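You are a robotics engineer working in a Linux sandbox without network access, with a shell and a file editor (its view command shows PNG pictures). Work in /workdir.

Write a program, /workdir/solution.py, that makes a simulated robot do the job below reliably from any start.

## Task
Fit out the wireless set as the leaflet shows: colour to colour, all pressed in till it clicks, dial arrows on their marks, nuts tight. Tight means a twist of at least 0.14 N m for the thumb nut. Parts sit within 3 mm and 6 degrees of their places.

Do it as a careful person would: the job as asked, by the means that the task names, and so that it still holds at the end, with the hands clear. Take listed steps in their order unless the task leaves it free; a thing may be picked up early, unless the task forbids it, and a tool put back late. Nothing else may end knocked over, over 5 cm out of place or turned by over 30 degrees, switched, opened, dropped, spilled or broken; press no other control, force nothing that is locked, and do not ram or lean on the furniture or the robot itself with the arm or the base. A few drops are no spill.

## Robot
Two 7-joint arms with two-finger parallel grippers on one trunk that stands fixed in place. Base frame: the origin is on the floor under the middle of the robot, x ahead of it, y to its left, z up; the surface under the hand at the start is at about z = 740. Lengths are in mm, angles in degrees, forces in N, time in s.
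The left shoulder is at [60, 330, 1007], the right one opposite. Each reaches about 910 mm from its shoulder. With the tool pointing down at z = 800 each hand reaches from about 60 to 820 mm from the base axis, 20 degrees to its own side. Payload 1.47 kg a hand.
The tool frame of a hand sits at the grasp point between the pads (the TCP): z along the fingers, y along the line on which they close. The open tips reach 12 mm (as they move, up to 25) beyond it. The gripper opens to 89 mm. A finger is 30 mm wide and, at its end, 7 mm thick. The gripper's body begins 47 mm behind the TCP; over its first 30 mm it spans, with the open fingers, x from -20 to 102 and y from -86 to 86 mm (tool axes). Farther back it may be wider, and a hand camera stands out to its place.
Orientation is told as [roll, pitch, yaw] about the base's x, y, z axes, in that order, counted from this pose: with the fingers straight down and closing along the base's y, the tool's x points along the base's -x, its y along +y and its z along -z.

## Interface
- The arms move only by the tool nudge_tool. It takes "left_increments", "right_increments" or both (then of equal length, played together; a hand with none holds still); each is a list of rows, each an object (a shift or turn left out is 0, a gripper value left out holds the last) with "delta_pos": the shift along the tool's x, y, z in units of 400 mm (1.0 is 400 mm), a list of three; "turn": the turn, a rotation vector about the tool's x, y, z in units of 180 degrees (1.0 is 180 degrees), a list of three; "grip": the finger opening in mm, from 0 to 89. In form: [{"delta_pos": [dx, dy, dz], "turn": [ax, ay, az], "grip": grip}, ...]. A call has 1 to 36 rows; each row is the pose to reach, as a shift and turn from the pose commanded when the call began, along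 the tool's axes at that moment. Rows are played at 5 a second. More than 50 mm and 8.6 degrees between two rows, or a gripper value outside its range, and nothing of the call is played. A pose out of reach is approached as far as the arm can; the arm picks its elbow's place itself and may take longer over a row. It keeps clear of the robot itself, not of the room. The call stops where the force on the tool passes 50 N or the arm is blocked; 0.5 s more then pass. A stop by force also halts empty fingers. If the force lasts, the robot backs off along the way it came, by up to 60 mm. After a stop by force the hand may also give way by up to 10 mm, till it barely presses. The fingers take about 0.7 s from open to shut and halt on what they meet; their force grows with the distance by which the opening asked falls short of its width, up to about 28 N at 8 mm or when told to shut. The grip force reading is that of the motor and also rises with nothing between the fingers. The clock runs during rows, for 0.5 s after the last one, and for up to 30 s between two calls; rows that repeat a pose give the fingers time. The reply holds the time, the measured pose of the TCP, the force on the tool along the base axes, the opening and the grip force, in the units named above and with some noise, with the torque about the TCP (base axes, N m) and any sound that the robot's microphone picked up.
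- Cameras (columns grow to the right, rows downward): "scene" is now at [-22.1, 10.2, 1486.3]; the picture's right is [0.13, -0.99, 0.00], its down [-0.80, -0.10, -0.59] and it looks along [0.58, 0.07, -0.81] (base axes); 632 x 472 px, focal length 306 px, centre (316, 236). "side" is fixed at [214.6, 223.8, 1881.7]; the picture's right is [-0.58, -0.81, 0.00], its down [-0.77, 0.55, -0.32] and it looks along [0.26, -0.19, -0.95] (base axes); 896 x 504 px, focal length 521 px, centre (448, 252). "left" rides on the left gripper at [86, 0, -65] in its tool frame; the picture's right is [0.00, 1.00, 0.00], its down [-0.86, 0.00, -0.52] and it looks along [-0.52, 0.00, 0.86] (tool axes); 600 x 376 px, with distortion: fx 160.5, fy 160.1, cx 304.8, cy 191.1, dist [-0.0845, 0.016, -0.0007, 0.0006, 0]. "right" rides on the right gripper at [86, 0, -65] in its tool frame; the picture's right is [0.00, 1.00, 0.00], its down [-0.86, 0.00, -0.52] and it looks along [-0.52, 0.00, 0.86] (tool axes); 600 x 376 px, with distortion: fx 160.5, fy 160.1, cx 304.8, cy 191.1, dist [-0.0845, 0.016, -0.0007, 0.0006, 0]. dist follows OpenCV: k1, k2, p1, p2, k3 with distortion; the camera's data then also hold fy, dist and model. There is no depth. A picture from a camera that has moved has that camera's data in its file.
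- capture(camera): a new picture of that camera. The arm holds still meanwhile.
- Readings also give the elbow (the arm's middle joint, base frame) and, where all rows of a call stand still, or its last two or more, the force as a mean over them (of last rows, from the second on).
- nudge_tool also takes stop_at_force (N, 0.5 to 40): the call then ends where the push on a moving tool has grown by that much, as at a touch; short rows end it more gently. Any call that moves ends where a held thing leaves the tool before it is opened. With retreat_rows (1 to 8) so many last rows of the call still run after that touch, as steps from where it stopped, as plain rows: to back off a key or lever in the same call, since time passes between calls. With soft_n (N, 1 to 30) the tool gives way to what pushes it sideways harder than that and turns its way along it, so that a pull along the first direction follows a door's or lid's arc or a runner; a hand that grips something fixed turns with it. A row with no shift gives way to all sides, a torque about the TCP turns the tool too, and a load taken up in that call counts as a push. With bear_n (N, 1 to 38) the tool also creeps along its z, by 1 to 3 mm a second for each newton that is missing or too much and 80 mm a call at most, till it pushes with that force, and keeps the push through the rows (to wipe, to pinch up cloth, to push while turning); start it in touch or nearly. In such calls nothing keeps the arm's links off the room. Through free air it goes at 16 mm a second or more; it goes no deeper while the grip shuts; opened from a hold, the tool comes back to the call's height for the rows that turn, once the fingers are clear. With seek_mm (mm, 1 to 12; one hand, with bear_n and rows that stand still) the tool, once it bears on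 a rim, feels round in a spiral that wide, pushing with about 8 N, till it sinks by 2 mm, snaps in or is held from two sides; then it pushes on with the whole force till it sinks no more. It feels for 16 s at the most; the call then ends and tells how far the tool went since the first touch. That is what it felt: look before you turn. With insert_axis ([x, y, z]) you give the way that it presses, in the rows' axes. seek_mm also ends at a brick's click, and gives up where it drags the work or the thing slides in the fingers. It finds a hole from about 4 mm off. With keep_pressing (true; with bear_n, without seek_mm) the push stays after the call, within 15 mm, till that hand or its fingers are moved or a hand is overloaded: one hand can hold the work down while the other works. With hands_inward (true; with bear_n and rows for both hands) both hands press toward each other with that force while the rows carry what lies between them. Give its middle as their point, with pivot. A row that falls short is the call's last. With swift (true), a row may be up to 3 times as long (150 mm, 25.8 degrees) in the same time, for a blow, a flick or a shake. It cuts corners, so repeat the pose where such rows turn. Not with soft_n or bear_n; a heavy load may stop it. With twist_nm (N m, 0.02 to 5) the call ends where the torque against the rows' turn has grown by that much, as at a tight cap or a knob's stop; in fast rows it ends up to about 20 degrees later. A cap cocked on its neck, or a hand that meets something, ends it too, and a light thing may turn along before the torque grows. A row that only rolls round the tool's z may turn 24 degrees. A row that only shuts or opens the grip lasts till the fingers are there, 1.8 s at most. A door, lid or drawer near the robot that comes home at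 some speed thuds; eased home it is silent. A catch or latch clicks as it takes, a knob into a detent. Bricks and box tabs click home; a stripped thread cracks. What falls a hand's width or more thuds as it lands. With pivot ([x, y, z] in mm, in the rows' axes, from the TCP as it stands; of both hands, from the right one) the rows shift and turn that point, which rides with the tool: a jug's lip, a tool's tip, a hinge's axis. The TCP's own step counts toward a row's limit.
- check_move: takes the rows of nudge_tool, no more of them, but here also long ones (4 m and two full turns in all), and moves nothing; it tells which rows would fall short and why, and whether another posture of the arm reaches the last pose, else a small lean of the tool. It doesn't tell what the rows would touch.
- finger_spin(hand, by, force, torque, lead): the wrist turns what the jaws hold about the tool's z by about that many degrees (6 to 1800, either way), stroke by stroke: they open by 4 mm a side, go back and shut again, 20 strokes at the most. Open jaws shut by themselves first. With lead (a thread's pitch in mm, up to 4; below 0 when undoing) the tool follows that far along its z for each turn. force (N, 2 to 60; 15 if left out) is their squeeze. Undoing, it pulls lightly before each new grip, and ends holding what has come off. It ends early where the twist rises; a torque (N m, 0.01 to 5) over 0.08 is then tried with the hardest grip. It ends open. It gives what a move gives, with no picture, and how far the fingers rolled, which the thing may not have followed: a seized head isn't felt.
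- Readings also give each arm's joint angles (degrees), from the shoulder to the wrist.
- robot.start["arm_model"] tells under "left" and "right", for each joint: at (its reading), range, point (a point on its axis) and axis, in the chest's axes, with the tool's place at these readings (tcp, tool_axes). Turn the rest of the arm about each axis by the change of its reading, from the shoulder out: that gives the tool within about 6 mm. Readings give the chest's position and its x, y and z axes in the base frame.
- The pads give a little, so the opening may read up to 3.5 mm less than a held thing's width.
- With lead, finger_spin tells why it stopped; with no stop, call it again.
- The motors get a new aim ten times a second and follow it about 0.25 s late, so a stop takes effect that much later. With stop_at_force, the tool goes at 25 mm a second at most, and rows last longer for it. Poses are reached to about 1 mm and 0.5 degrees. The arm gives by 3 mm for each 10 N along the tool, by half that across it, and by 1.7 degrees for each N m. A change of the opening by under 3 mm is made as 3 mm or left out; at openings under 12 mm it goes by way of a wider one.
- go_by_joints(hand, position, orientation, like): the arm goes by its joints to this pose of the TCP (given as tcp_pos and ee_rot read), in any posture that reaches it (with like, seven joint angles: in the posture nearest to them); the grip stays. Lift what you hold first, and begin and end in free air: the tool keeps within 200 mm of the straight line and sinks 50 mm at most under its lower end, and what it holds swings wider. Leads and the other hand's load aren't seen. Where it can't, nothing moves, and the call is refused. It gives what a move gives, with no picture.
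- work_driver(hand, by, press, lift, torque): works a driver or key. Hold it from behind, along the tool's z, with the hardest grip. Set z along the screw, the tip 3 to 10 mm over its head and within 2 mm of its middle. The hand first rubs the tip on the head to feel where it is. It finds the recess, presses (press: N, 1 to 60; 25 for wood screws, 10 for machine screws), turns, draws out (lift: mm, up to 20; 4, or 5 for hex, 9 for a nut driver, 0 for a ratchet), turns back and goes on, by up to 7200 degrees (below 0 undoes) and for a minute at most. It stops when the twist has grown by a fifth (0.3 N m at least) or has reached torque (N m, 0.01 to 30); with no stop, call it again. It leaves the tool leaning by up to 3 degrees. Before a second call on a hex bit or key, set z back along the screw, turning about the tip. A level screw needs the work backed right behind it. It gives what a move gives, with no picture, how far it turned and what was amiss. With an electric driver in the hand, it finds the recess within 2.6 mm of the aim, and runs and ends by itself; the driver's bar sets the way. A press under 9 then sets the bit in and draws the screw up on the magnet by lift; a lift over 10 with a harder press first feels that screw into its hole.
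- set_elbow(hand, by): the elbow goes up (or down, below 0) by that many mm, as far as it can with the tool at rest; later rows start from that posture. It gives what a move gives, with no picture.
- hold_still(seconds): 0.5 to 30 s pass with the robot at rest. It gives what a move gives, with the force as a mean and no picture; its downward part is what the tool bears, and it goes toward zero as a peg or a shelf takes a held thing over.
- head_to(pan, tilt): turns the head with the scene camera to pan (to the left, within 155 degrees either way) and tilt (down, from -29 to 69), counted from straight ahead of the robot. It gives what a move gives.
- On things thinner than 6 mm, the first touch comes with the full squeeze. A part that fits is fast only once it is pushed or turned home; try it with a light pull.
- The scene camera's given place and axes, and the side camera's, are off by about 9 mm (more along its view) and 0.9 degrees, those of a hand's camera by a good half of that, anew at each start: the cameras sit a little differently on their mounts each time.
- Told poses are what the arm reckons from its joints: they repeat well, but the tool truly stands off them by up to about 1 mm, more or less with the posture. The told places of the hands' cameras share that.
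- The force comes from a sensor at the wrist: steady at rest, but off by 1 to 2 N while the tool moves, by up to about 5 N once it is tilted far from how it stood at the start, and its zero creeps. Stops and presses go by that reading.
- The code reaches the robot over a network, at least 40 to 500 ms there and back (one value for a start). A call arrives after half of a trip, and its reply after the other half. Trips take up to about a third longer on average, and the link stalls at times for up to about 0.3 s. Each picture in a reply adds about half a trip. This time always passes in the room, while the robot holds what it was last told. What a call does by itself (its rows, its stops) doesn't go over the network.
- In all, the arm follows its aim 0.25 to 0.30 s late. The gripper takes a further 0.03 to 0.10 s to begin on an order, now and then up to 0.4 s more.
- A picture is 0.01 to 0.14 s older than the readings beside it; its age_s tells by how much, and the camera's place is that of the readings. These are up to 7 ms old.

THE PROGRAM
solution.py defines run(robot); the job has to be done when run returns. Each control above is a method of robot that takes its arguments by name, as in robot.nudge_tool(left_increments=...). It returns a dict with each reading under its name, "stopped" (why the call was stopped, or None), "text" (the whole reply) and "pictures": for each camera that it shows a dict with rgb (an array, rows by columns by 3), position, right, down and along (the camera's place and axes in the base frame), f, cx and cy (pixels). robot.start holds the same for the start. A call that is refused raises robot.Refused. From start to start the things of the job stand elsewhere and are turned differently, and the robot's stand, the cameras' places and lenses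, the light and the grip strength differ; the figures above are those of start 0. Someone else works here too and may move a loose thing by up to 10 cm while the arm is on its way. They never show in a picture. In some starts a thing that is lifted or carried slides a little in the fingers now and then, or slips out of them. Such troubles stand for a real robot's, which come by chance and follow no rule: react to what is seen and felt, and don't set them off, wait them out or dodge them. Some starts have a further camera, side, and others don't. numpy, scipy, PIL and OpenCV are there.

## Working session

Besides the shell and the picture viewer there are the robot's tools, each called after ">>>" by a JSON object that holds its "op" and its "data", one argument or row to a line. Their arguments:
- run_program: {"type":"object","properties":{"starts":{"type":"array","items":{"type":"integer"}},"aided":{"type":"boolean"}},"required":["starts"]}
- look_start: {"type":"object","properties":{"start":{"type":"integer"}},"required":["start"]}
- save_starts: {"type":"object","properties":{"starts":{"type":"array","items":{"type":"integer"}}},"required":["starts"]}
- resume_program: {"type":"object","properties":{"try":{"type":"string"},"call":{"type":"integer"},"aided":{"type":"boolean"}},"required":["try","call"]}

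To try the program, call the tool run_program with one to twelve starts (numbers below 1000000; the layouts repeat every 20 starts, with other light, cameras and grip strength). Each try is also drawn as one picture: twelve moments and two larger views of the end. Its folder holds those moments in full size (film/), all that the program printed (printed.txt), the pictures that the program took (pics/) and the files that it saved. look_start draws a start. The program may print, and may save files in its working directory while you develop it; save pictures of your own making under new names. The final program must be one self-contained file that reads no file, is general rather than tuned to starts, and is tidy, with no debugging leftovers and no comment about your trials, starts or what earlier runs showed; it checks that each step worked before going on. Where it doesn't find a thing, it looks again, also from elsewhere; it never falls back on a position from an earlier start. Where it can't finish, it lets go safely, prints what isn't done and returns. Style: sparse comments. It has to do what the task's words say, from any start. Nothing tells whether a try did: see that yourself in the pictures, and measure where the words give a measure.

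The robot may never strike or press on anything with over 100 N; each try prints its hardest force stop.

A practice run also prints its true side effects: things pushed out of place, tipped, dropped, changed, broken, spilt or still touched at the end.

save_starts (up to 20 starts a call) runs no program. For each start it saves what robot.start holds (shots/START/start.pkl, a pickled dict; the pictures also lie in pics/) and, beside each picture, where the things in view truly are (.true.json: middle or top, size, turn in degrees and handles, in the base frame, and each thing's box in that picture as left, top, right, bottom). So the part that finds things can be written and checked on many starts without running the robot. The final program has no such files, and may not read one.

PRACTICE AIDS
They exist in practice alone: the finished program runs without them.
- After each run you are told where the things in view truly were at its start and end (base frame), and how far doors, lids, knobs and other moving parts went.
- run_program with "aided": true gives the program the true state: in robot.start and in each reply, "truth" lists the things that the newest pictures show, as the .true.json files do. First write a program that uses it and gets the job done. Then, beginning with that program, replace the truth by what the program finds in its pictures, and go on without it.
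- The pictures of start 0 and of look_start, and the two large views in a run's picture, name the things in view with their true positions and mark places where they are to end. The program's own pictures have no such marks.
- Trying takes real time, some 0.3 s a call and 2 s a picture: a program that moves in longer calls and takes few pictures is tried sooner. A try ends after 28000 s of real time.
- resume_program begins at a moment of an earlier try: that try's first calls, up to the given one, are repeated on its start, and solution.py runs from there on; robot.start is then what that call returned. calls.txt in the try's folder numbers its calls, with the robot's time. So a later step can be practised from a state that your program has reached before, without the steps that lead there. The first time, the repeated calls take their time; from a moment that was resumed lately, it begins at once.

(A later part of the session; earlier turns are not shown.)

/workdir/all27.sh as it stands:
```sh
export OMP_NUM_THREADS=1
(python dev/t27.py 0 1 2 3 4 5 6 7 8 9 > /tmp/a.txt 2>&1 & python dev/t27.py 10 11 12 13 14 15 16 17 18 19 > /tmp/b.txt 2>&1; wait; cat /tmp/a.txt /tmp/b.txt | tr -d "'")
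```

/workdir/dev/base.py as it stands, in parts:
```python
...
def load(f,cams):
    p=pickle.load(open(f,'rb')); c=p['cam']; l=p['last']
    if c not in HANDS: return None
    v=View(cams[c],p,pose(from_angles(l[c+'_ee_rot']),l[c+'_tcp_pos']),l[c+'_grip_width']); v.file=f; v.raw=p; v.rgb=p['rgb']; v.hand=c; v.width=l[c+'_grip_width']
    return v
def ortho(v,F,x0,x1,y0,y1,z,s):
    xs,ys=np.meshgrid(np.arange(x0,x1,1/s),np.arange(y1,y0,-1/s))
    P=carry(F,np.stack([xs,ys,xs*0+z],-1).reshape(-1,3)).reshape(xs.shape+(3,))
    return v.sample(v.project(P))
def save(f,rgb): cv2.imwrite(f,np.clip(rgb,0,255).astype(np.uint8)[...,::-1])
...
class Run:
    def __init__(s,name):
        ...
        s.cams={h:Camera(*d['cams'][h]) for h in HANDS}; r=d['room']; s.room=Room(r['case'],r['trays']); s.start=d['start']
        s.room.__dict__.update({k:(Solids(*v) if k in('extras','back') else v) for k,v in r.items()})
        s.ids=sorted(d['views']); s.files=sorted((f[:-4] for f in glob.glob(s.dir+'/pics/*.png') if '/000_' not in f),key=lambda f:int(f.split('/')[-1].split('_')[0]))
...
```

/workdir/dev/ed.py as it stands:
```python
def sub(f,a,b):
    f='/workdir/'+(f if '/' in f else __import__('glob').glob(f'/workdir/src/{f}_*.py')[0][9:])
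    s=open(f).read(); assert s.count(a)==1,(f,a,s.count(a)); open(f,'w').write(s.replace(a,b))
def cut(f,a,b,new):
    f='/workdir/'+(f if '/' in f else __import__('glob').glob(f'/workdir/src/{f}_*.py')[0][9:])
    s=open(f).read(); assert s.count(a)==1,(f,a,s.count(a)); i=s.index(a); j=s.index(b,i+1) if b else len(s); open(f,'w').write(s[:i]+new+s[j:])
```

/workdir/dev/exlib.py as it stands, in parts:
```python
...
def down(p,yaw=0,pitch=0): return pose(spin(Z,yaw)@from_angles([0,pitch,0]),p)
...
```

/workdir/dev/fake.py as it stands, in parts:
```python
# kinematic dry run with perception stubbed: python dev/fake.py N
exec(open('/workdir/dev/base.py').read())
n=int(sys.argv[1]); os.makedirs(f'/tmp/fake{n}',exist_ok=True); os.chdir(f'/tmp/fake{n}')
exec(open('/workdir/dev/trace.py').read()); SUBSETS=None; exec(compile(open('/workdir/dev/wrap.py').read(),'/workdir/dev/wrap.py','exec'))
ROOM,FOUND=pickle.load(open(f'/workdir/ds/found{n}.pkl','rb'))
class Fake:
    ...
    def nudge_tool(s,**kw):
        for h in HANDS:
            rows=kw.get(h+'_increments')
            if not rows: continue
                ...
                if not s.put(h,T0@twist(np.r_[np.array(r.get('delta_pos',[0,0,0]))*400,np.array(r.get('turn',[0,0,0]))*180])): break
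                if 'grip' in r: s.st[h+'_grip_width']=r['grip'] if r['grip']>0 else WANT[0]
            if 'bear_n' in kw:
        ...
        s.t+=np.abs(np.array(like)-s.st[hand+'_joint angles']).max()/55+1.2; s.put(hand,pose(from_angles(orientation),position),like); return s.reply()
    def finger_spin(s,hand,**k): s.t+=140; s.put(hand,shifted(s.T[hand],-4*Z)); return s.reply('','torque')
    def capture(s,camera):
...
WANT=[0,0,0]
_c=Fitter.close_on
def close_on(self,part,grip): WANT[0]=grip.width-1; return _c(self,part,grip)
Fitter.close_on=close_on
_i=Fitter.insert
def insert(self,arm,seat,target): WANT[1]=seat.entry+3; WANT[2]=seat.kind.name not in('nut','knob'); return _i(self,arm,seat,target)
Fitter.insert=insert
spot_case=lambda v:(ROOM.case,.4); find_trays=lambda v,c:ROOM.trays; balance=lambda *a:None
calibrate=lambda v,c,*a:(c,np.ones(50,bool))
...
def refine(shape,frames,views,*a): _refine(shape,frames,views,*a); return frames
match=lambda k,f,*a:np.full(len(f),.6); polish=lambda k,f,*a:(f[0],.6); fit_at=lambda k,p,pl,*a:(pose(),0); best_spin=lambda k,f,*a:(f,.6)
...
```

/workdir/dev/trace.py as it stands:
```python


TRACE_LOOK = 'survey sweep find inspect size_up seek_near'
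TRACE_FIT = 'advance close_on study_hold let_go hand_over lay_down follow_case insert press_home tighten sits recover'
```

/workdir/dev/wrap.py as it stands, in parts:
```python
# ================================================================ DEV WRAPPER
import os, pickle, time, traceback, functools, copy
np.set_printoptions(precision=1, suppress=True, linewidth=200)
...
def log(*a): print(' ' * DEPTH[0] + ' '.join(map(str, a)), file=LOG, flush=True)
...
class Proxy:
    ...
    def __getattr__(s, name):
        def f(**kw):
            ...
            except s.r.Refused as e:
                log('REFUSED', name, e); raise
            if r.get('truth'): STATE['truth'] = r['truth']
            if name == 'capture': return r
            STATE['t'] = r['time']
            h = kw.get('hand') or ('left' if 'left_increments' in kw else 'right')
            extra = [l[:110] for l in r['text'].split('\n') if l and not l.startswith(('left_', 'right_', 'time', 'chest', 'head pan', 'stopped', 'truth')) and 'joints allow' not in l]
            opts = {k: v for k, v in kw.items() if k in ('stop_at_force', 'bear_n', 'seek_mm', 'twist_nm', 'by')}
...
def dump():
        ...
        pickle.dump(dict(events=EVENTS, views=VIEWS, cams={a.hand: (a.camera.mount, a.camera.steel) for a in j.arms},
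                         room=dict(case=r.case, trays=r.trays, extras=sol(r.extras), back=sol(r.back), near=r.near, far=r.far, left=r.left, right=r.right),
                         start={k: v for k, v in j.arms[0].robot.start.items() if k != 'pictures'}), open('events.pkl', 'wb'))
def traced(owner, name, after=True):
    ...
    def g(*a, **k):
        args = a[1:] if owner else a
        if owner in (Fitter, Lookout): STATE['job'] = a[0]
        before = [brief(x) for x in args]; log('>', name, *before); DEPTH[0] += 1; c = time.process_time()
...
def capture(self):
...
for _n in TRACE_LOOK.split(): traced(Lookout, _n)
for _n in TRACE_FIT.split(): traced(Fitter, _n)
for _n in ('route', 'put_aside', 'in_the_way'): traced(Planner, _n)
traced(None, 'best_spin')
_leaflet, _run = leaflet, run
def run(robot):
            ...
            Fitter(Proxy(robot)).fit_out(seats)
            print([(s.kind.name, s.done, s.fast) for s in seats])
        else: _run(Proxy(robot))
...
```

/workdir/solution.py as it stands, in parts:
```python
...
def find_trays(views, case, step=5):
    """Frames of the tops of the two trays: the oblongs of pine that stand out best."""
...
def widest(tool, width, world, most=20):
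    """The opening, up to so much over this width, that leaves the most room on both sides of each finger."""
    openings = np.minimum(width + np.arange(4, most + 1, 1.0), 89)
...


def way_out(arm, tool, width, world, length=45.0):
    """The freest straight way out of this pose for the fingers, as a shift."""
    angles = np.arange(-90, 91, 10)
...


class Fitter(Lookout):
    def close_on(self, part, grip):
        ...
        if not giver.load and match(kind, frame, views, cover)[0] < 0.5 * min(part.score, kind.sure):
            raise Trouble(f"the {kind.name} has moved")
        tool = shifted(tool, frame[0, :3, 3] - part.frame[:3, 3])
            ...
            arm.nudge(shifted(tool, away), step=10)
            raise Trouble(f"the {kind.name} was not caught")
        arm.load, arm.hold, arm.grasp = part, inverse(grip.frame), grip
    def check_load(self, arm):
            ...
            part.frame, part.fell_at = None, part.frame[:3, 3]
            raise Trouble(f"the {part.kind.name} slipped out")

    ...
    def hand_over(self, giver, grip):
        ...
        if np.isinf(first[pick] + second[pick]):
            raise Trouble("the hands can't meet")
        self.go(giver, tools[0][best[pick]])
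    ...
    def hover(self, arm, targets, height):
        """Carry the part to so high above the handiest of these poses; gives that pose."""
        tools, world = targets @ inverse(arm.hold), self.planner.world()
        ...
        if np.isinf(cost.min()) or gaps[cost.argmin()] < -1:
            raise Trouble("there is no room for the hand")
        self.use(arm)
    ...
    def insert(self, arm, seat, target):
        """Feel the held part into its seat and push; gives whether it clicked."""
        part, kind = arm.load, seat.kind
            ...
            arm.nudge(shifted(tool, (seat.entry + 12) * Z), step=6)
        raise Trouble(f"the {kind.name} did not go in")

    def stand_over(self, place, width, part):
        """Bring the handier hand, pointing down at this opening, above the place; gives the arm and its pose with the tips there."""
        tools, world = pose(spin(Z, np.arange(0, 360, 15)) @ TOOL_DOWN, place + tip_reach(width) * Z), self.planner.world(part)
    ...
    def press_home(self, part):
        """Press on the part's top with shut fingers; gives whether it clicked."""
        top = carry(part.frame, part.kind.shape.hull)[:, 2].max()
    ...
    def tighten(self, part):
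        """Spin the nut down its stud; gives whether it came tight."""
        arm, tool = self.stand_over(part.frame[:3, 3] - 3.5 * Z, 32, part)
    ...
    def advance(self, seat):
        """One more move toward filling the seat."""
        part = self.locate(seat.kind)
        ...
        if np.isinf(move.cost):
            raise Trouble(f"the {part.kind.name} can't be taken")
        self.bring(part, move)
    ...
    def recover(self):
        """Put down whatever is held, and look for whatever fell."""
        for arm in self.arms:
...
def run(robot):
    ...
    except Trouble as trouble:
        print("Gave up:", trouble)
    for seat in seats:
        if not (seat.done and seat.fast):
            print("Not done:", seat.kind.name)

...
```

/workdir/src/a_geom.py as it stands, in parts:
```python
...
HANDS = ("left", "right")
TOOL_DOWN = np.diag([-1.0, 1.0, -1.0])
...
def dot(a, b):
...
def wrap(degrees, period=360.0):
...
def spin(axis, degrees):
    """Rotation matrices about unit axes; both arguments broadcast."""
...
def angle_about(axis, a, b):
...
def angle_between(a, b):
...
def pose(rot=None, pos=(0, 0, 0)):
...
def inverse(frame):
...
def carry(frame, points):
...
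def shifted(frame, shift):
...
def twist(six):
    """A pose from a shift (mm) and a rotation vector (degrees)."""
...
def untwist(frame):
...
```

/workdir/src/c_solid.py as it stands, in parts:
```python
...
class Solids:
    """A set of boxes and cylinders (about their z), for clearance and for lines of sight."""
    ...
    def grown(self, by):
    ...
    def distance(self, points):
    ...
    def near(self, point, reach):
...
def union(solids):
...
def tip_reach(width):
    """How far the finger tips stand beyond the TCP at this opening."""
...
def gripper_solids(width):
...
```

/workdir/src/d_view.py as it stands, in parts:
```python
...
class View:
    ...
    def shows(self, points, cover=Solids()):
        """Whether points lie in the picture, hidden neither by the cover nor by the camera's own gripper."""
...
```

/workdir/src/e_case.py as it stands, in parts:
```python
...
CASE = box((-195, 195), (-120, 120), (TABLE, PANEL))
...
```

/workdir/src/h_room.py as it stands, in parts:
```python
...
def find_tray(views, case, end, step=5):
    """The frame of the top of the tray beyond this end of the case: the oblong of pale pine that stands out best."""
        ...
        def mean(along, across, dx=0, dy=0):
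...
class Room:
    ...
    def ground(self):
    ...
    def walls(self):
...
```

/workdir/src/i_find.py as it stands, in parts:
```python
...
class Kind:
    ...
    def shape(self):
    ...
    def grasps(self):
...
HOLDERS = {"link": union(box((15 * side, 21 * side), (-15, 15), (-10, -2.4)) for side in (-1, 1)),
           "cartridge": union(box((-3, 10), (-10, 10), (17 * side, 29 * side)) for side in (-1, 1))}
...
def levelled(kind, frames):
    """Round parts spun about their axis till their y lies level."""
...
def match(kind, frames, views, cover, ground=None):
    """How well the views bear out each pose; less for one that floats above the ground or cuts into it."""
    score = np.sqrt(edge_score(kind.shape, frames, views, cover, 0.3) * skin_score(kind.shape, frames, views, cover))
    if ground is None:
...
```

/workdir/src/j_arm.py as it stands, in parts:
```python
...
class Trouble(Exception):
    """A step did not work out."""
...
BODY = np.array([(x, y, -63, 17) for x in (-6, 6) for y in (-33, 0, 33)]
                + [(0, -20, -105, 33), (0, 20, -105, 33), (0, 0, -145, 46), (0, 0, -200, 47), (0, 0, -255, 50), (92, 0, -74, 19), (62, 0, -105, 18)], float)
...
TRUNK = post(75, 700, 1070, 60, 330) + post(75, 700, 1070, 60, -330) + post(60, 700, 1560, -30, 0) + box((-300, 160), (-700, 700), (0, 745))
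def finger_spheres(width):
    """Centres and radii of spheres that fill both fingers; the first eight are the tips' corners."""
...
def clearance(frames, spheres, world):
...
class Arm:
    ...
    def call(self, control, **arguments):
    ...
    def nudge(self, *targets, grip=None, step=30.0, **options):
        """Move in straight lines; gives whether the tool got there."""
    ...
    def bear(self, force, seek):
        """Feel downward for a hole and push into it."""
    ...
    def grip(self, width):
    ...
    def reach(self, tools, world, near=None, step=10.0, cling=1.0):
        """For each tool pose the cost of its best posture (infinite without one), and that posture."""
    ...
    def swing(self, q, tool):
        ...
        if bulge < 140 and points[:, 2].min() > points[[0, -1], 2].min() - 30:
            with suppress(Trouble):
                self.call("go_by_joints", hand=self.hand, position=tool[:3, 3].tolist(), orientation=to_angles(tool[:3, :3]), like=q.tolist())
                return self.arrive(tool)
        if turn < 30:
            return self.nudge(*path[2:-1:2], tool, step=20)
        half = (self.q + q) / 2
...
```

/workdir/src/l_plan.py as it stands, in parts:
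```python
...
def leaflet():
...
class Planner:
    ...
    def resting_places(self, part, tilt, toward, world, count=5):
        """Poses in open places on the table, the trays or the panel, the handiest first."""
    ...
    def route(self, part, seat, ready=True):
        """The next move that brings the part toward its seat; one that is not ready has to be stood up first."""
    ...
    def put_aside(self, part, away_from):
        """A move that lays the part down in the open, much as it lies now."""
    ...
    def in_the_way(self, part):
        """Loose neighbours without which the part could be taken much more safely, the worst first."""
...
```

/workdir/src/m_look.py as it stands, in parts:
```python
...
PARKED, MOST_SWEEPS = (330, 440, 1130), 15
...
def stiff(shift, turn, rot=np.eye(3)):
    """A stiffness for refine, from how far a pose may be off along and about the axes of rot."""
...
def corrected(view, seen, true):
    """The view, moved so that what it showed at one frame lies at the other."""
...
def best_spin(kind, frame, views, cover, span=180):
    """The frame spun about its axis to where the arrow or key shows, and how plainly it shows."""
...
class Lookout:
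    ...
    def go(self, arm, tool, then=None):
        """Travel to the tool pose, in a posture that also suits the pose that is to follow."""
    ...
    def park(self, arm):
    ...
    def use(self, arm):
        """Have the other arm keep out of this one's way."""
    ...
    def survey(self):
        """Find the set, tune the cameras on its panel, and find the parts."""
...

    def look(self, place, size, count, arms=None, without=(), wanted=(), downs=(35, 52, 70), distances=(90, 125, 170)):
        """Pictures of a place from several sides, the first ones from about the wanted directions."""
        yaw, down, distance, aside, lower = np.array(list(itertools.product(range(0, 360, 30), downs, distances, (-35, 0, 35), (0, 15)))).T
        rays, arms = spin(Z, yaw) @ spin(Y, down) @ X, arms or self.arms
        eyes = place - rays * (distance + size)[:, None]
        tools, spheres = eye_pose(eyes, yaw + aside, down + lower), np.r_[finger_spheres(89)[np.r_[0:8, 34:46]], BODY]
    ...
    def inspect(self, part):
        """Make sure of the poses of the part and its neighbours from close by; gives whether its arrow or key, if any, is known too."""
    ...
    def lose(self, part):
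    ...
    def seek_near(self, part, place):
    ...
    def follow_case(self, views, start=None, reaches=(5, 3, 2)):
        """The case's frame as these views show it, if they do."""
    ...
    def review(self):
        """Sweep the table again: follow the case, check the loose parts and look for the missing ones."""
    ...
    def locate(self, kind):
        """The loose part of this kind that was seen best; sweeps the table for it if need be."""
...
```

```bash
cd /workdir && cat > src/n_job.py <<'E'
# ---------------------------------------------------------------- handling

SLIDES = [(0, 0, 0), (4, 0, 0), (-4, 0, 0), (0, 4, 0), (0, -4, 0), (0, 0, 12), (0, 0, -12)]


def widest(tool, width, world, most=20):
    """The opening, up to so much over this width, that leaves the most room on both sides of each finger."""
    openings = np.minimum(width + np.arange(4, most + 1, 1.0), 89)
    fingers = np.array([finger_spheres(opening) for opening in openings])
    tops = world.frames[:, 2, 3] + dot(np.abs(world.frames[:, 2, :3]), world.halves)
    gaps = clearance(tool, fingers, world[tops > carry(tool, fingers[0, :8, :3])[:, 2].min()])
    return openings[np.minimum(gaps, (openings - width) / 2).argmax()]


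def way_out(arm, tool, width, world, length=45.0):
    """The freest straight way out of this pose for the fingers, as a shift."""
    angles = np.arange(-90, 91, 10)
    ways = spin(Y, angles) @ -Z @ tool[:3, :3].T
    frames = shifted(tool, ways[:, None] * (length * np.linspace(0.15, 1, 9) ** 2)[:, None])
    gaps = np.minimum(clearance(frames, finger_spheres(width), world), clearance(frames, BODY, world))
    merit = np.minimum(gaps, 4).min(axis=1) + np.minimum(gaps, 20).mean(axis=1) / 5 + ways[:, 2] - np.abs(angles) / 150
    return length * ways[np.argmax(merit - np.minimum(arm.reach(frames[:, -1], Solids())[0], 50) / 10)]


def fit_hold(arm, views):
    """The held part's pose as the views show it, its match, and the match of the pose in which it is taken to be."""
    kind, cover = arm.load.kind, gripper_solids(arm.width).grown(0.5).moved(arm.tool)
    starts = arm.tool @ np.array([twist([x, 0, z, 0, tilt, 0]) for x, z, tilt in SLIDES]) @ arm.hold
    frames = np.r_[refine(kind.shape, starts[:1], views, (2, 1.5, 1), cover, stiff(0.4, 0.5)),
                   refine(kind.shape, starts, views, (4, 3, 2, 1.5, 1), cover, stiff((2, 0.5, 2), (0.5, 4, 0.5), arm.tool[:3, :3]))]
    scores = match(kind, frames, views, cover)
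    return frames[scores.argmax()], scores.max(), scores[0]


class Handler(Lookout):
    """Picks parts up, passes them from hand to hand and lays them down."""

    def near_hand(self, arm, part):
        """What the fingers have to keep clear of, the part aside."""
        other = self.other(arm)
        return self.planner.world(part).near(part.frame[:3, 3], 350) + (gripper_solids(other.width).moved(other.tool) if other.load else Solids())

    def close_on(self, part, grip, views=()):
        """Bring the open fingers about the part and shut them; the views are the other hand's, if that holds it."""
        arm, kind = grip.arm, part.kind
        tool, world = part.frame @ grip.frame, self.near_hand(arm, part)
        opening = widest(tool, grip.width, world)
        away = way_out(arm, tool, opening, world + part.solids)
        self.go(arm, shifted(tool, away), tool)
        view, cover = arm.capture(), world.grown(-0.7).near(tool[:3, 3], 200)
        if view.shows(carry(part.frame, kind.shape.hull), cover).mean() > 0.4:
            frame = refine(kind.shape, part.frame[None], [view, *views], (3, 2, 1.5), cover, stiff(1.0, 1.0) if views else stiff((1.5, 1.5, 0.3), 0.5))
            if not views and part.troubles < 3 and match(kind, frame, [view], cover)[0] < 0.45 * min(part.score, kind.sure):
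                raise Trouble(f"the {kind.name} has moved")
            shift = frame[0, :3, 3] - part.frame[:3, 3]
            tool = shifted(tool, shift * min(1, 3 / np.linalg.norm(shift + 1e-6)))
        arm.move(shifted(tool, away), shifted(tool, away / 2), grip=opening, step=12)
        arm.nudge(tool, stop_at_force=7, step=4)
        blocked = np.linalg.norm(arm.tool[:3, 3] - tool[:3, 3]) > 3
        if not blocked:
            arm.grip(0)
        if blocked or not -4.5 < arm.width - grip.width < 3:
            arm.grip(opening)
            arm.move(shifted(tool, away))
            part.missed += [] if views else [tool]
            raise Trouble(f"the {kind.name} was not caught")
        arm.load, arm.hold, arm.grasp = part, inverse(grip.frame), grip

    def check_load(self, arm):
        if arm.load and (arm.width < arm.grasp.width - 7 or "left the tool" in (arm.stopped or "")):
            part, arm.load = arm.load, None
            if not self.other(arm).load:
                part.frame, part.fell_at = None, part.frame[:3, 3]
            raise Trouble(f"the {part.kind.name} slipped out")

    def pick_up(self, part, grip):
        arm = grip.arm
        self.use(arm)
        self.close_on(part, grip)
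        part.missed = []
        start = arm.aim
        arm.move(shifted(start, 12 * Z), step=4)
        arm.move(shifted(start, 55 * Z), step=20)
        self.check_load(arm)

    def study_hold(self, arm, helped=False):
        """Check how the part sits in the fingers, in doubt with the other hand's camera; gives the views and the case's frame in them."""
        self.check_load(arm)
        part, views, sure = arm.load, [arm.capture()], arm.load.kind.sure
        over_case = CASE.moved(self.room.case).distance(part.frame[:3, 3]) < 100
        case = self.follow_case(views)[0] if over_case else self.room.case
        frame, best, kept = fit_hold(arm, views)
        moved = np.abs(untwist(inverse(part.frame) @ frame))
        if helped or best < 0.4 * sure or (best > 1.15 * kept and (moved[:3].max() > 2.2 or moved[3:].max() > 6)):
            side = part.frame[:3, 0] if part.kind.sort == "valve" else -arm.tool[:3, 0]
            more = self.look(part.frame[:3, 3], part.kind.size, 2, wanted=[side + 0.4 * Z], downs=(5, 25, 45), distances=(85, 120, 160))
            self.park(self.other(arm))
            views += [corrected(view, self.follow_case([view])[0], case) for view in more] if over_case else more
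            frame, best, _ = fit_hold(arm, views)
            if more and best > 0.6 * sure:
                part.frame, arm.hold = frame, inverse(arm.tool) @ frame
        return views, case

    def let_go(self, arm):
        part, arm.load = arm.load, None
        world = self.near_hand(arm, part)
        opening = widest(arm.tool, arm.grasp.width, world, 14)
        arm.grip(opening)
        start, away = arm.tool, way_out(arm, arm.tool, opening, world + part.solids, 50)
        arm.nudge(shifted(arm.aim, away / 5), step=5)
        arm.move(shifted(start, away))

    def hand_over(self, giver, grip):
        part, taker, world = giver.load, grip.arm, self.planner.world()
        middle = np.array([self.room.near + 130, np.clip(self.room.case[1, 3], 0, 60), 0])
        frames = pose(Rotation.random(1500, 0).as_matrix(), middle + self.planner.dice.uniform((-50, -60, 930), (50, 60, 1050), (1500, 3)))
        tools = [frames @ inverse(giver.hold), frames @ grip.frame]
        facing = sum(arm.side * tool[:, 1, 2] + np.maximum(tool[:, 2, 2], 0) for arm, tool in zip((giver, taker), tools))
        facing[np.minimum(*(clearance(tool, BODY, world + TRUNK) for tool in tools)) < 45] = np.inf
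        best = np.argsort(facing)[:250]
        first, second = (arm.reach(tool[best], world, arm.q, cling=0.5)[0] for arm, tool in zip((giver, taker), tools))
        cost = first + second + frames[best, 2, 3] / 100 + facing[best]
        if np.isinf(cost.min()):
            raise Trouble("the hands can't meet")
        self.go(giver, tools[0][best[cost.argmin()]])
        self.close_on(part, grip, self.study_hold(giver)[0][:1])
        self.let_go(giver)
        self.check_load(taker)
        self.park(giver)

    def over(self, arms, tools, width, height, world):
        """Bring one of the arms to so high above the handiest of these tool poses; gives the arm and that pose's index."""
        path = shifted(tools[:, None], np.outer(np.linspace(0, height, 4), Z))
        gaps = np.minimum(clearance(path, finger_spheres(width), world), clearance(path, BODY, world) / 2).min(axis=1)
        risk = np.where(gaps > -1, np.maximum(5 - gaps, 0) ** 2 / 3 + (angle_between(tools[:, :3, 2], -Z) / 60) ** 2, np.inf)
        costs = risk + [sum(arm.reach(path[:, k], world, arm.q)[0] for k in (0, -1)) / 2 for arm in arms]
        for flat in np.argsort(costs, axis=None)[:min(4, np.isfinite(costs).sum())]:
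            arm, pick = arms[flat // len(tools)], flat % len(tools)
            self.check_load(arm)
            with suppress(Trouble):
                self.use(arm)
                self.go(arm, path[pick, -1], tools[pick])
                return arm, pick
        raise Trouble("there is no room for the hand")

    def hover(self, arm, targets, height):
        """Carry the part to so high above the handiest of these poses; gives that pose."""
        tools = targets @ inverse(arm.hold)
        pick = self.over([arm], tools, arm.width + 4, height + 15, self.planner.world())[1]
        arm.move(shifted(tools[pick], height * Z))
        return targets[pick]

    def lay_down(self, arm, targets):
        part, target = arm.load, self.hover(arm, targets, 18)
        self.study_hold(arm)
        tool = target @ inverse(arm.hold)
        arm.move(shifted(tool, 18 * Z))
        arm.nudge(shifted(tool, 6 * Z), stop_at_force=4, step=4)
        if not arm.stopped:
            arm.nudge(shifted(tool, -6 * Z), stop_at_force=3, step=1.2)
        self.check_load(arm)
        self.let_go(arm)
        part.frame = target

    def recover(self):
        """Put down whatever is held, and look for whatever fell."""
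        for arm in self.arms:
            with suppress(Trouble):
                self.check_load(arm)
            if arm.load and self.other(arm).load:
                self.let_go(arm)
            for count in (2, 8):
                with suppress(Trouble):
                    if arm.load:
                        part, world = arm.load, self.planner.world()
                        self.lay_down(arm, np.concatenate([rest @ part.kind.grasps.copies for tilt in part.kind.rests if tilt != 46
                                                           for rest in self.planner.resting_places(part, tilt, part.frame[:3, 3], world, count)]))
            with suppress(Trouble):
                self.check_load(arm)
            if arm.load:
                for _ in range(3):
                    arm.nudge(shifted(arm.aim, -100 * Z), stop_at_force=4, step=4)
                    if arm.stopped:
                        break
                self.let_go(arm)
        for part in self.parts:
            if part.fell_at is not None:
                place, part.fell_at = part.fell_at, None
                self.seek_near(part, place)


# ---------------------------------------------------------------- the job

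class Fitter(Handler):
    """Brings the parts into their seats and makes them fast."""

    def insert(self, arm, seat, target):
        """Feel the held part into its seat and push; gives whether it clicked."""
        part, kind, clicks = arm.load, seat.kind, arm.clicks
        target = self.hover(arm, target[None] if kind.keyed else target @ kind.grasps.copies, seat.entry + 12)
        for trial, turn in enumerate((0, 0, 9, -9) if kind.sort == "valve" else (0, 0, 0)):
            if not turn:
                views, case = self.study_hold(arm, trial > 0)
                if kind.keyed:
                    frame, plainness = best_spin(kind, part.frame, views, self.cover(part), 25)
                    arm.hold = inverse(arm.tool) @ frame if plainness > 0.35 else arm.hold
            home = case @ inverse(self.room.case) @ target @ pose(spin(Z, turn))
            tool = home @ inverse(arm.hold)
            arm.move(shifted(tool, (seat.entry + 12) * Z), shifted(tool, (seat.entry + 3) * Z), step=6)
            arm.bear(seat.force, 3 + min(trial, 2))
            self.check_load(arm)
            off = part.frame[:3, 3] - home[:3, 3]
            if arm.clicks > clicks or (-6 < off[2] < seat.snug and np.linalg.norm(off[:2]) < 6):
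                return arm.clicks > clicks
            arm.move(shifted(arm.tool, (seat.entry + 12 - off[2]) * Z), step=6)
        raise Trouble(f"the {kind.name} did not go in")

    def stand_over(self, place, width, part):
        """Bring the handier hand, pointing down at this opening, above the place; gives the arm and its pose with the tips there."""
        tools = pose(spin(Z, np.arange(0, 360, 15)) @ TOOL_DOWN, place + tip_reach(width) * Z)
        arm, pick = self.over(self.arms, tools, width, 50, self.planner.ground(part) + self.room.walls())
        arm.move(arm.aim, shifted(tools[pick], 30 * Z), grip=width, step=5)
        return arm, tools[pick]

    def press_home(self, part):
        """Press on the part's top with shut fingers; gives whether it clicked."""
        top = carry(part.frame, part.kind.shape.hull)[:, 2].max()
        arm, tool = self.stand_over(np.r_[part.frame[:2, 3], top], 0, part)
        clicks = arm.clicks
        arm.move(shifted(tool, 6 * Z))
        arm.nudge(shifted(tool, -42 * Z), stop_at_force=40, step=1.35)
        arm.move(shifted(tool, 40 * Z))
        return arm.clicks > clicks

    def tighten(self, part):
        """Spin the nut down its stud; gives whether it came tight."""
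        arm, tool = self.stand_over(part.frame[:3, 3] - 3 * Z, 32, part)
        arm.nudge(tool, stop_at_force=8, step=5)
        for _ in range(4):
            arm.call("finger_spin", hand=arm.hand, by=1800, torque=0.2, lead=0.8)
            if arm.stopped:
                break
        tight, arm.aim = "torque" in (arm.stopped or ""), arm.tool
        arm.move(shifted(arm.aim, 45 * Z))
        return tight

    def height_in(self, part, seat):
        """How far close pictures show the part above its place in the seat; None if it is not in the seat."""
        kind, home = part.kind, self.room.case @ seat.frame
        if kind.round and abs(home[2, 2]) > 0.99:
            home = home @ pose(spin(Z, angle_about(Z, home[:3, 0], part.frame[:3, 0])))
        views = self.look(home[:3, 3], kind.size, 2, without=[part], downs=(35, 52))
        views = [corrected(view, self.follow_case([view])[0], self.room.case) for view in views]
        cover = self.planner.ground(part).grown(-0.7).near(home[:3, 3], 200)
        frames = refine(kind.shape, shifted(home, np.outer(np.arange(0, seat.snug + 3, 2), Z)), views, (3, 2, 1.5), cover, stiff((0.5, 0.5, 2), 1.5))
        scores = match(kind, frames, views, cover)
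        part.frame, part.score = frames[scores.argmax()], scores.max()
        off = part.frame[:3, 3] - home[:3, 3]
        return off[2] if part.score > 0.6 * kind.sure and np.linalg.norm(off[:2]) < 2.5 and off[2] < seat.snug + 3 else None

    def make_fast(self, part, seat):
        """Press or screw a part that stands in its seat home; gives whether it is home."""
        for tries in range(3):
            height = self.height_in(part, seat)
            if height is None or part.kind.name == "link":
                return height is not None and height < 3
            if part.kind.name == "nut":
                if self.tighten(part) and (self.height_in(part, seat) or 0) < 2.5:
                    return True
            elif tries < 2 and self.press_home(part):
                return True
        return False

    def set_arrow(self, part, seat):
        """Turn a seated dial till its arrow is on the mark; gives whether it is."""
        home = self.room.case @ seat.frame
        for tries in range(3):
            views = self.look(home[:3, 3], 25, 2, without=[part], downs=(52, 70))
            part.frame, plainness = best_spin(part.kind, home, views, self.cover(part))
            error = angle_about(Z, part.frame[:3, 0], home[:3, 0])
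            if abs(error) < 2.5 + tries or tries == 2 or plainness < 0.3:
                return abs(error) < 5.5 and plainness >= 0.3
            arm, tool = self.stand_over(home[:3, 3] - 3 * Z, 46, part)
            arm.nudge(tool, stop_at_force=8, step=5)
            arm.grip(0)
            arm.nudge(arm.aim @ pose(spin(Z, -error)), twist_nm=0.6, step=2)
            arm.grip(46)
            arm.move(shifted(arm.tool, 45 * Z))

    def bring(self, part, move):
        arm, seat = move.grips[-1].arm, move.seat
        self.pick_up(part, move.grips[0])
        if len(move.grips) > 1:
            self.hand_over(move.grips[0].arm, move.grips[1])
        if not seat:
            return self.lay_down(arm, move.target @ (part.kind.grasps.copies if abs(move.target[2, 2]) > 0.99 else pose()[None]))
        clicked = self.insert(arm, seat, move.target)
        part.seat = seat if clicked else None
        self.let_go(arm)
        if not (clicked or self.make_fast(part, seat)):
            raise Trouble(f"the {part.kind.name} is not fast")
        part.seat, part.frame = seat, self.room.case @ seat.frame

    def advance(self, part, seat):
        """One more move toward filling the seat."""
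        move = self.planner.route(part, seat, self.inspect(part))
        for neighbour in self.planner.in_the_way(part) if move.cost > 14 else ():
            if np.isfinite(self.planner.put_aside(neighbour, part.frame[:3, 3]).cost):
                self.inspect(neighbour)
                part, move = neighbour, self.planner.put_aside(neighbour, part.frame[:3, 3])
                break
        if np.isinf(move.cost):
            raise Trouble(f"the {part.kind.name} can't be taken")
        self.bring(part, move)

    def fill(self, seat):
        """Fill the seat, trying again after each trouble."""
        for _ in range(10):
            part = next((part for part in self.parts if part.seat is seat), None) or self.locate(seat.kind)
            if part is None:
                return
            try:
                if not part.seat:
                    self.advance(part, seat)
                if part.seat:
                    seat.done = part.kind.name != "dial" or self.set_arrow(part, seat)
                    return
            except Trouble:
                part.troubles += 1
                with suppress(Trouble):
                    self.recover()
                if part.troubles % 3 == 0 and self.sweeps < MOST_SWEEPS:
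                    if part.frame is not None and not part.seat and part.score < part.kind.sure:
                        self.lose(part)
                    self.review()

    def fit_out(self, seats):
        self.survey()
        for seat in seats:
            self.fill(seat)
        for seat in seats:
            if not any(part.seat is seat for part in self.parts):
                self.fill(seat)
        for arm in self.arms:
            self.park(arm)


def run(robot):
    seats = leaflet()
    try:
        Fitter(robot).fit_out(seats)
    except Trouble as trouble:
        print("Gave up:", trouble)
    for seat in seats:
        if not seat.done:
            print("Not done:", seat.kind.name)
E
python - <<'E'
exec(open('/workdir/dev/ed.py').read())
sub('m','def look(self, place, size, count, arms=None, without','def look(self, place, size, count, without')
sub('m','@ X, arms or self.arms\n','@ X, [arm for arm in self.arms if not arm.load]\n')
sub('m','''        with suppress(Trouble):
            self.use(arm)
            if arm.width < 85:''','''        with suppress(Trouble):
            if arm.load:
                return []
            self.use(arm)
            if arm.width < 85:''')
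open('dev/trace.py','w').write('''

TRACE_LOOK = 'survey sweep find inspect size_up seek_near find_key review'
TRACE_HAND = 'close_on study_hold let_go hand_over lay_down recover'
TRACE_FIT = 'advance insert press_home tighten height_in set_arrow'
''')
sub('dev/wrap.py',"for _n in TRACE_FIT.split(): traced(Fitter, _n)","for _n in TRACE_FIT.split(): traced(Fitter, _n)\nfor _n in TRACE_HAND.split(): traced(Handler, _n)\ntraced(None, 'fit_hold')")
sub('dev/wrap.py',"if owner in (Fitter, Lookout)","if owner in (Fitter, Lookout, Handler)")
sub('dev/wrap.py',"print([(s.kind.name, s.done, s.fast) for s in seats])","print([(s.kind.name, s.done) for s in seats])")
sub('dev/wrap.py',"log('REFUSED', name, e); raise","log('REFUSED', name, str(e)[:90], *([np.round(kw['like']), 'from', np.round(STATE['q' + kw['hand']])] if 'like' in kw else [])); raise")
sub('dev/wrap.py',"            STATE['t'] = r['time']\n","""            STATE['t'] = r['time']; STATE.update({'q' + h: r[h + '_joint angles'] for h in HANDS})
            if 'like' in kw and np.abs(np.subtract(kw['like'], STATE['q' + kw['hand']])).max() > 8: log('STRAYED', np.round(kw['like']), np.round(STATE['q' + kw['hand']]))
""")
sub('dev/wrap.py',"and 'joints allow' not in l]","and 'joints allow' not in l and 'camera moved' not in l]")
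sub('dev/wrap.py',"room=dict(case=r.case,","room=dict(holders=sol(r.holders), case=r.case,")
sub('dev/base.py',"k in('extras','back')","k in('extras','back','holders')")
sub('dev/wrap.py',"    return v\nArm.capture = capture","""    return v
Arm.capture = capture
_init = Trouble.__init__
def _trouble(self, *a): _init(self, *a); log('~', str(a[0])[:100]) if 'refused' not in a[0] else None
Trouble.__init__ = _trouble""")
s=open('dev/fake.py').read()
s=s.replace("find_trays=lambda v,c:ROOM.trays","find_tray=lambda v,c,e:ROOM.trays[(e+1)//2]").replace("_c=Fitter.close_on","_c=Handler.close_on").replace("def close_on(self,part,grip): WANT[0]=grip.width-1; return _c(self,part,grip)\nFitter.close_on","def close_on(self,part,grip,*a): WANT[0]=grip.width-1; return _c(self,part,grip,*a)\nHandler.close_on").replace("WANT[2]=seat.kind.name not in('nut','knob')","WANT[2]=seat.kind.name not in('link','nut','knob')").replace("r['grip'] if r['grip']>0 else WANT[0]","r['grip'] if r['grip']>0 or len(rows)>1 else WANT[0]")
open('dev/fake.py','w').write(s)
E
cat dev/t27.py dev/t35.py
```

```text
exec(open('dev/base.py').read())
ORDER=['link','nut','nut','cartridge','knob','knob','dial','dial','red plug','yellow plug','blue plug','green coil','red coil','cream coil','silver valve','blue valve','silver valve','orange valve']
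for n in map(int,sys.argv[1:]):
    V,F,T=dataset(n,('over','cal','low')); t0=time.time(); low=[v for v in V if 'low' in v.file]
    if os.path.exists(f'ds/R{n}.pkl'): room=pickle.load(open(f'ds/R{n}.pkl','rb'))
    else:
        room=Room(F,find_trays(V[:4],F)); room.measure(V[:4]+low); pickle.dump(room,open(f'ds/R{n}.pkl','wb'))
    room.measure_back(V[:4]+low,Solids()); t1=time.time(); parts=[Part(KINDS[k]) for k in ORDER]
    find_parts(parts,[],low,room,np.array([room.near-10,room.right-10,0]),np.array([room.far+110,room.left+10,TRAY+1])); t2=time.time()
    room.measure_back(V[:4]+low,union(p.solids for p in parts))
    pickle.dump((room,[(p.kind.name,p.frame,p.score) for p in parts]),open(f'ds/found{n}.pkl','wb'))
    fits=pickle.load(open(f'ds/fit{n}.pkl','rb')); out=[f'-{p.kind.name}' for p in parts if p.frame is None]
    for k,f,t in fits:
        c=[p for p in parts if p.kind.name==k and p.frame is not None]
        if not c: continue
        p=min(c,key=lambda p:np.linalg.norm(p.frame[:3,3]-f[:3,3])); e=np.linalg.norm(p.frame[:3,3]-f[:3,3]); tilt=angle_between(p.frame[:3,2],Z)
        a=angle_between(p.frame[:3,2],f[:3,2]); a=min(a,180-a) if k in('link','cartridge') else a
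        if e>2 or a>6: out.append(f'{k} e{e:.0f} a{a:.0f} t{tilt:.0f}/{t["tilt"]} s{p.score:.2f}')
    print(n,'%.0f %.0f'%(t1-t0,t2-t1),out,'low',[(p.kind.name,round(float(p.score),2)) for p in parts if 0<p.score<p.kind.sure*.9],flush=True)
exec(open('dev/base.py').read())
class Fake:
    def __init__(s,n): s.start=pickle.load(open(f'shots/{n}/start.pkl','rb'))
def desc(part,m):
    if np.isinf(m.cost): return 'NONE'
    t=[f"{g.arm.hand[0]}{angle_between((f@g.frame)[:3,2],-Z):.0f}" for g,f in zip((m.grips[0],m.grips[-1]),(part.frame,m.target))]
    return f"{t[0]}{'>' if len(m.grips)==1 else '=>'}{t[1]}{'' if m.seat else 'R'}:{m.cost:.0f}"
for n in map(int,sys.argv[1:]):
    room,found=pickle.load(open(f'ds/found{n}.pkl','rb')); r=Fake(n); state=dict(r.start); arms=[Arm(r,h,state) for h in HANDS]
    parts=[Part(KINDS[k],f,s) for k,f,s in found]; P=Planner(room,arms,parts); out=[]; t0=time.time()
    for seat in leaflet():
        c=[p for p in parts if p.kind is seat.kind and not p.seat and p.frame is not None]
        if not c: continue
        worst=0; p=c[0]; o=seat.kind.name.replace(' ','')[:4] if ' ' not in seat.kind.name else seat.kind.name[0]+seat.kind.sort[:2]; o+=' '
        for it in range(3):
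            m=P.route(p,seat,p.kind.sort!='valve' or p.frame[2,2]>.98); o+=desc(p,m)+','; worst=max(worst,m.cost)
            if np.isinf(m.cost):
                w=P.in_the_way(p); o+=f'way{[x.kind.name for x in w]}'
                if not w: break
                m=P.put_aside(w[0],p.frame[:3,3]); o+=desc(w[0],m)+','
                if np.isfinite(m.cost): w[0].frame=m.target
                continue
            p.frame=m.target
            if m.seat: break
        p.frame=room.case@seat.frame; p.seat=seat
        if 'NONE' in o or worst>8.5: out.append(o.strip(','))
    print(n,'%.0fs'%(time.time()-t0),'; '.join(out),flush=True)
```

```bash
cd /workdir && python - <<'E'
exec(open('/workdir/dev/ed.py').read())
sub('dev/t27.py',"find_trays(V[:4],F)","np.array([find_tray(V[:4],F,e) for e in (-1,1)])")
sub('dev/t27.py',"    pickle.dump((room,","    room.holders=union(HOLDERS[p.kind.name].moved(levelled(p.kind,p.frame)) for p in parts if p.frame is not None and p.kind.name in HOLDERS)\n    pickle.dump((room,")
E
time bash all27.sh
```

```text
0 0 10 [-blue plug] low []
1 0 6 [nut e3 a61 t46/46 s0.58, dial e2 a17 t0/16 s0.49] low []
2 0 7 [] low []
3 0 9 [green coil e3 a0 t0/0 s0.48, cream coil e3 a170 t90/90 s0.53] low []
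4 0 9 [knob e227 a178 t180/0 s0.73, silver valve e2 a1 t83/83 s0.39] low [(knob, 0.41), (orange valve, 0.31)]
5 0 10 [-orange valve, green coil e7 a48 t49/0 s0.34, silver valve e2 a7 t83/83 s0.51] low [(green coil, 0.34)]
6 0 6 [knob e2 a7 t0/0 s0.69] low []
7 0 11 [yellow plug e2 a1 t89/89 s0.48, green coil e5 a3 t0/0 s0.34, cream coil e3 a2 t0/0 s0.36] low [(yellow plug, 0.48), (green coil, 0.34), (cream coil, 0.36)]
8 0 6 [silver valve e3 a3 t83/83 s0.46] low []
9 0 7 [silver valve e3 a6 t83/83 s0.42] low []
10 0 10 [cream coil e111 a50 t23/39 s0.59, silver valve e12 a24 t83/101 s0.40] low []
11 0 10 [knob e2 a82 t90/90 s0.72] low [(orange valve, 0.32)]
12 0 9 [] low [(silver valve, 0.36)]
13 0 6 [] low []
14 0 10 [nut e1 a84 t46/46 s0.68, silver valve e3 a6 t83/83 s0.42] low [(knob, 0.52)]
15 0 10 [knob e245 a180 t180/0 s0.64, silver valve e5 a8 t83/83 s0.34] low [(knob, 0.51), (silver valve, 0.34)]
16 0 10 [-yellow plug, -silver valve, link e1 a8 t0/0 s0.72, nut e1 a177 t0/180 s0.72, silver valve e2 a5 t83/83 s0.45] low [(blue valve, 0.35)]
17 0 10 [-yellow plug, green coil e3 a2 t0/0 s0.48, silver valve e5 a8 t83/83 s0.42] low [(orange valve, 0.31)]
18 0 7 [nut e1 a175 t0/180 s0.73] low []
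19 0 11 [cream coil e626 a36 t21/30 s0.53] low [(dial, 0.32), (yellow plug, 0.49)]
real	1m48.655s
user	3m14.494s
sys	0m9.770s
```

```bash
cd /workdir && cp src/i_find.py /tmp/i_new.py && sed -i 's/views, cover, 0.3) \* skin/views, cover) * skin/' src/i_find.py && bash all27.sh | grep -v "\[\] low \[\]" | cut -c1-200; cp /tmp/i_new.py src/i_find.py
```

```text
0 0 10 [-blue plug] low [(silver valve, 0.35)]
1 0 10 [nut e3 a61 t46/46 s0.55, dial e2 a17 t0/16 s0.47] low []
3 0 10 [green coil e3 a0 t0/0 s0.41, cream coil e3 a170 t90/90 s0.49] low []
4 0 10 [knob e227 a178 t180/0 s0.70, silver valve e2 a1 t83/83 s0.36] low [(knob, 0.4), (silver valve, 0.36), (orange valve, 0.28)]
5 0 11 [-orange valve, green coil e7 a48 t49/0 s0.31, silver valve e2 a7 t83/83 s0.48] low [(green coil, 0.31), (silver valve, 0.37)]
6 0 14 [knob e2 a7 t0/0 s0.42] low [(knob, 0.42)]
7 0 11 [green coil e5 a3 t0/0 s0.31, cream coil e685 a19 t21/0 s0.36] low [(yellow plug, 0.45), (green coil, 0.31), (cream coil, 0.36), (blue valve, 0.35), (silver valve, 0.37)]
8 0 6 [silver valve e3 a3 t83/83 s0.43] low []
9 0 10 [silver valve e3 a6 t83/83 s0.39] low []
10 0 9 [cream coil e111 a50 t23/39 s0.56, silver valve e12 a24 t83/101 s0.37] low [(silver valve, 0.37)]
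11 0 10 [knob e2 a83 t90/90 s0.69] low [(silver valve, 0.35), (orange valve, 0.29)]
12 0 9 [] low [(silver valve, 0.35)]
14 0 11 [nut e1 a84 t46/46 s0.66, silver valve e3 a6 t83/83 s0.39] low [(knob, 0.48), (silver valve, 0.37)]
15 0 11 [knob e245 a180 t180/0 s0.62, silver valve e5 a8 t83/83 s0.32] low [(knob, 0.48), (silver valve, 0.32), (orange valve, 0.37)]
16 0 12 [-yellow plug, -silver valve, link e1 a8 t0/0 s0.69, nut e1 a177 t0/180 s0.70, silver valve e2 a6 t83/83 s0.42] low [(blue valve, 0.32)]
17 0 12 [-yellow plug, green coil e3 a2 t0/0 s0.42, silver valve e5 a8 t83/83 s0.39] low [(knob, 0.51), (orange valve, 0.28)]
18 0 9 [nut e1 a175 t0/180 s0.67] low []
19 0 11 [cream coil e626 a36 t21/30 s0.52] low [(dial, 0.39), (dial, 0.3), (yellow plug, 0.47), (silver valve, 0.36)]
```

```bash
cd /workdir && mv src src_new && cp -r dev/src_bak1 src && sed -i 's/^    room.holders=/    if "HOLDERS" in globals(): room.holders=/' dev/t27.py && bash all27.sh | grep -v "\[\] low \[\]" | sed 's/ low .*//' | cut -c1-200; rm -r src; mv src_new src
```

```text
0 0 13 [-blue plug, dial e2 a7 t3/0 s0.56]
1 0 12 [nut e3 a160 t134/46 s0.44]
2 0 10 [green coil e2 a1 t0/0 s0.46]
3 0 12 [knob e6 a25 t153/180 s0.59, green coil e3 a0 t0/0 s0.43, cream coil e3 a170 t90/90 s0.51, silver valve e5 a11 t79/83 s0.47]
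4 0 12 [knob e227 a178 t180/0 s0.73, silver valve e2 a1 t83/83 s0.37]
5 0 10 [-orange valve, green coil e8 a49 t49/0 s0.31]
6 0 10 [knob e3 a17 t12/0 s0.68]
7 0 14 [cream coil e133 a5 t7/0 s0.37]
8 0 8 [silver valve e3 a3 t83/83 s0.45]
9 0 12 [nut e1 a177 t0/180 s0.65, silver valve e3 a6 t83/83 s0.40]
10 1 9 [cream coil e111 a50 t23/39 s0.56, silver valve e7 a11 t95/101 s0.44]
11 0 12 [knob e2 a83 t106/90 s0.74, dial e2 a3 t1/0 s0.55]
12 0 10 [yellow plug e1 a7 t89/89 s0.77]
14 0 14 [nut e1 a84 t46/46 s0.67, silver valve e3 a6 t83/83 s0.40]
15 0 13 [knob e245 a159 t159/0 s0.65, knob e6 a22 t159/180 s0.65, silver valve e10 a11 t75/83 s0.38]
16 0 13 [-yellow plug, -silver valve, link e1 a8 t0/0 s0.72, nut e1 a177 t0/180 s0.69, nut e2 a11 t12/0 s0.65, silver valve e2 a6 t83/83 s0.44]
17 0 15 [-yellow plug, green coil e3 a2 t0/0 s0.43, silver valve e5 a8 t83/83 s0.40]
18 0 9 [nut e1 a175 t0/180 s0.62]
19 0 14 [cream coil e626 a36 t21/30 s0.52]
```

```bash
cd /workdir && bash all27.sh >/dev/null; export OMP_NUM_THREADS=1; (python dev/fake.py 1 > /tmp/a.txt 2>&1 & python dev/fake.py 8 > /tmp/b.txt 2>&1; wait; tail -n 8 /tmp/a.txt /tmp/b.txt); for n in 1 8; do grep -E "~|FAKE|END" /tmp/fake$n/log.txt | sed 's/^ *//' | sort | uniq -c | cut -c1-150 | head; done
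```

```text
==> /tmp/a.txt <==
    r = f(*a, **k)
  File "/workdir/src/n_job.py", line 253, in height_in
    views = [corrected(view, self.follow_case([view])[0], self.room.case) for view in views]
             ~~~~~~~~~^^^^^^^^^^^^^^^^^^^^^^^^^^^^^^^^^^^^^^^^^^^^^^^^^^^
  File "/workdir/src/m_look.py", line 21, in corrected
    view = copy(view)
TypeError: 'module' object is not callable. Did you mean: 'copy.copy(...)'?


==> /tmp/b.txt <==
    r = f(*a, **k)
  File "/workdir/src/n_job.py", line 253, in height_in
    views = [corrected(view, self.follow_case([view])[0], self.room.case) for view in views]
             ~~~~~~~~~^^^^^^^^^^^^^^^^^^^^^^^^^^^^^^^^^^^^^^^^^^^^^^^^^^^
  File "/workdir/src/m_look.py", line 21, in corrected
    view = copy(view)
TypeError: 'module' object is not callable. Did you mean: 'copy.copy(...)'?

      1 END 13:54:39 cpu 4 rss 111 t 178.9962807003595
      1 ~~~~^^^^^^^^^^^^^^
      1 ~~~~~~~~~^^^^^^
      1 ~~~~~~~~~^^^^^^^^^^^^^^^^^^^^^^^^^^^^^^^^^^^^^^^^^^^^^^^^^^^
      1 ~~~~~~~~~~^^^^^^^^^^^^
      1 ~~~~~~~~~~~~^^^^^^^^^^^^
      1 ~~~~~~~~~~~~~~^^^^^^^^^^^^
      1 ~~~~~~~~~~~~~~~~~~~~~^^^^^^^
      1 END 13:54:39 cpu 4 rss 113 t 161.78820353674985
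      1 ~ out of reach
      1 ~~~~^^^^^^^^^^^^^^
      1 ~~~~~~~~~^^^^^^
      1 ~~~~~~~~~^^^^^^^^^^^^^^^^^^^^^^^^^^^^^^^^^^^^^^^^^^^^^^^^^^^
      1 ~~~~~~~~~~^^^^^^^^^^^^
      1 ~~~~~~~~~~~~^^^^^^^^^^^^
      1 ~~~~~~~~~~~~~~^^^^^^^^^^^^
      1 ~~~~~~~~~~~~~~~~~~~~~^^^^^^^
```

```bash
cd /workdir && sed -i 's/import os, pickle, time, traceback, functools, copy/import os, pickle, time, traceback, functools/' dev/wrap.py; ls src; export OMP_NUM_THREADS=1; (python dev/fake.py 1 > /tmp/a.txt 2>&1 & python dev/fake.py 8 > /tmp/b.txt 2>&1; wait; tail -n 8 /tmp/a.txt /tmp/b.txt); for n in 1 8; do grep -E "~ |FAKE|END" /tmp/fake$n/log.txt | sed 's/^ *//' | sort | uniq -c | cut -c1-150 | head; done
```

```text
a_geom.py
b_kin.py
c_solid.py
d_view.py
e_case.py
f_shape.py
g_fit.py
h_room.py
i_find.py
j_arm.py
k_grasp.py
l_plan.py
m_look.py
n_job.py
==> /tmp/a.txt <==
Not done: knob
Not done: knob

==> /tmp/b.txt <==
Not done: knob
Not done: knob
Not done: red plug
      1 END 14:01:30 cpu 86 rss 159 t 2727.0927125444405
      1 FAKE UNREACHED [469.4 175.4 889.4] z[   0    0 -100] x-150 34.693042317640106
      1 FAKE UNREACHED [469.4 175.4 889.4] z[   0    0 -100] x-150 34.69304231775229
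      3 FAKE UNREACHED [469.4 175.4 889.4] z[   0    0 -100] x-30 32.265378333141854
      3 FAKE UNREACHED [469.4 175.4 889.4] z[   0    0 -100] x-30 32.26537833314282
      1 FAKE UNREACHED [469.4 175.4 889.4] z[   0    0 -100] x-60 33.193160421018206
      1 FAKE UNREACHED [469.4 175.4 889.4] z[   0    0 -100] x-60 33.193160421019115
      1 FAKE UNREACHED [469.4 175.4 889.4] z[   0    0 -100] x-90 34.04071978415186
      1 FAKE UNREACHED [469.4 175.4 889.4] z[   0    0 -100] x-90 34.040719784152515
      2 FAKE UNREACHED [469.4 175.4 889.4] z[   0    0 -100] x90 31.745484912320023
      1 END 14:01:54 cpu 111 rss 155 t 2914.460784604561
      3 FAKE UNREACHED [ 550.8 -248.4 1046.4] z[ 28 -56 -78] x143 49.80656069334931
     39 FAKE UNREACHED [ 550.8 -248.4 1046.4] z[ 28 -56 -78] x87 49.80757381029284
      9 FAKE UNREACHED [ 551.6 -235.9 1052.8] z[ 32 -57 -76] x143 66.90693264619954
      9 FAKE UNREACHED [ 551.6 -235.9 1052.8] z[ 32 -57 -76] x86 67.0058301897648
     21 ~ no clear way
      9 ~ out of reach
      5 ~ the knob is not fast
     20 ~ the right arm did not get there
```

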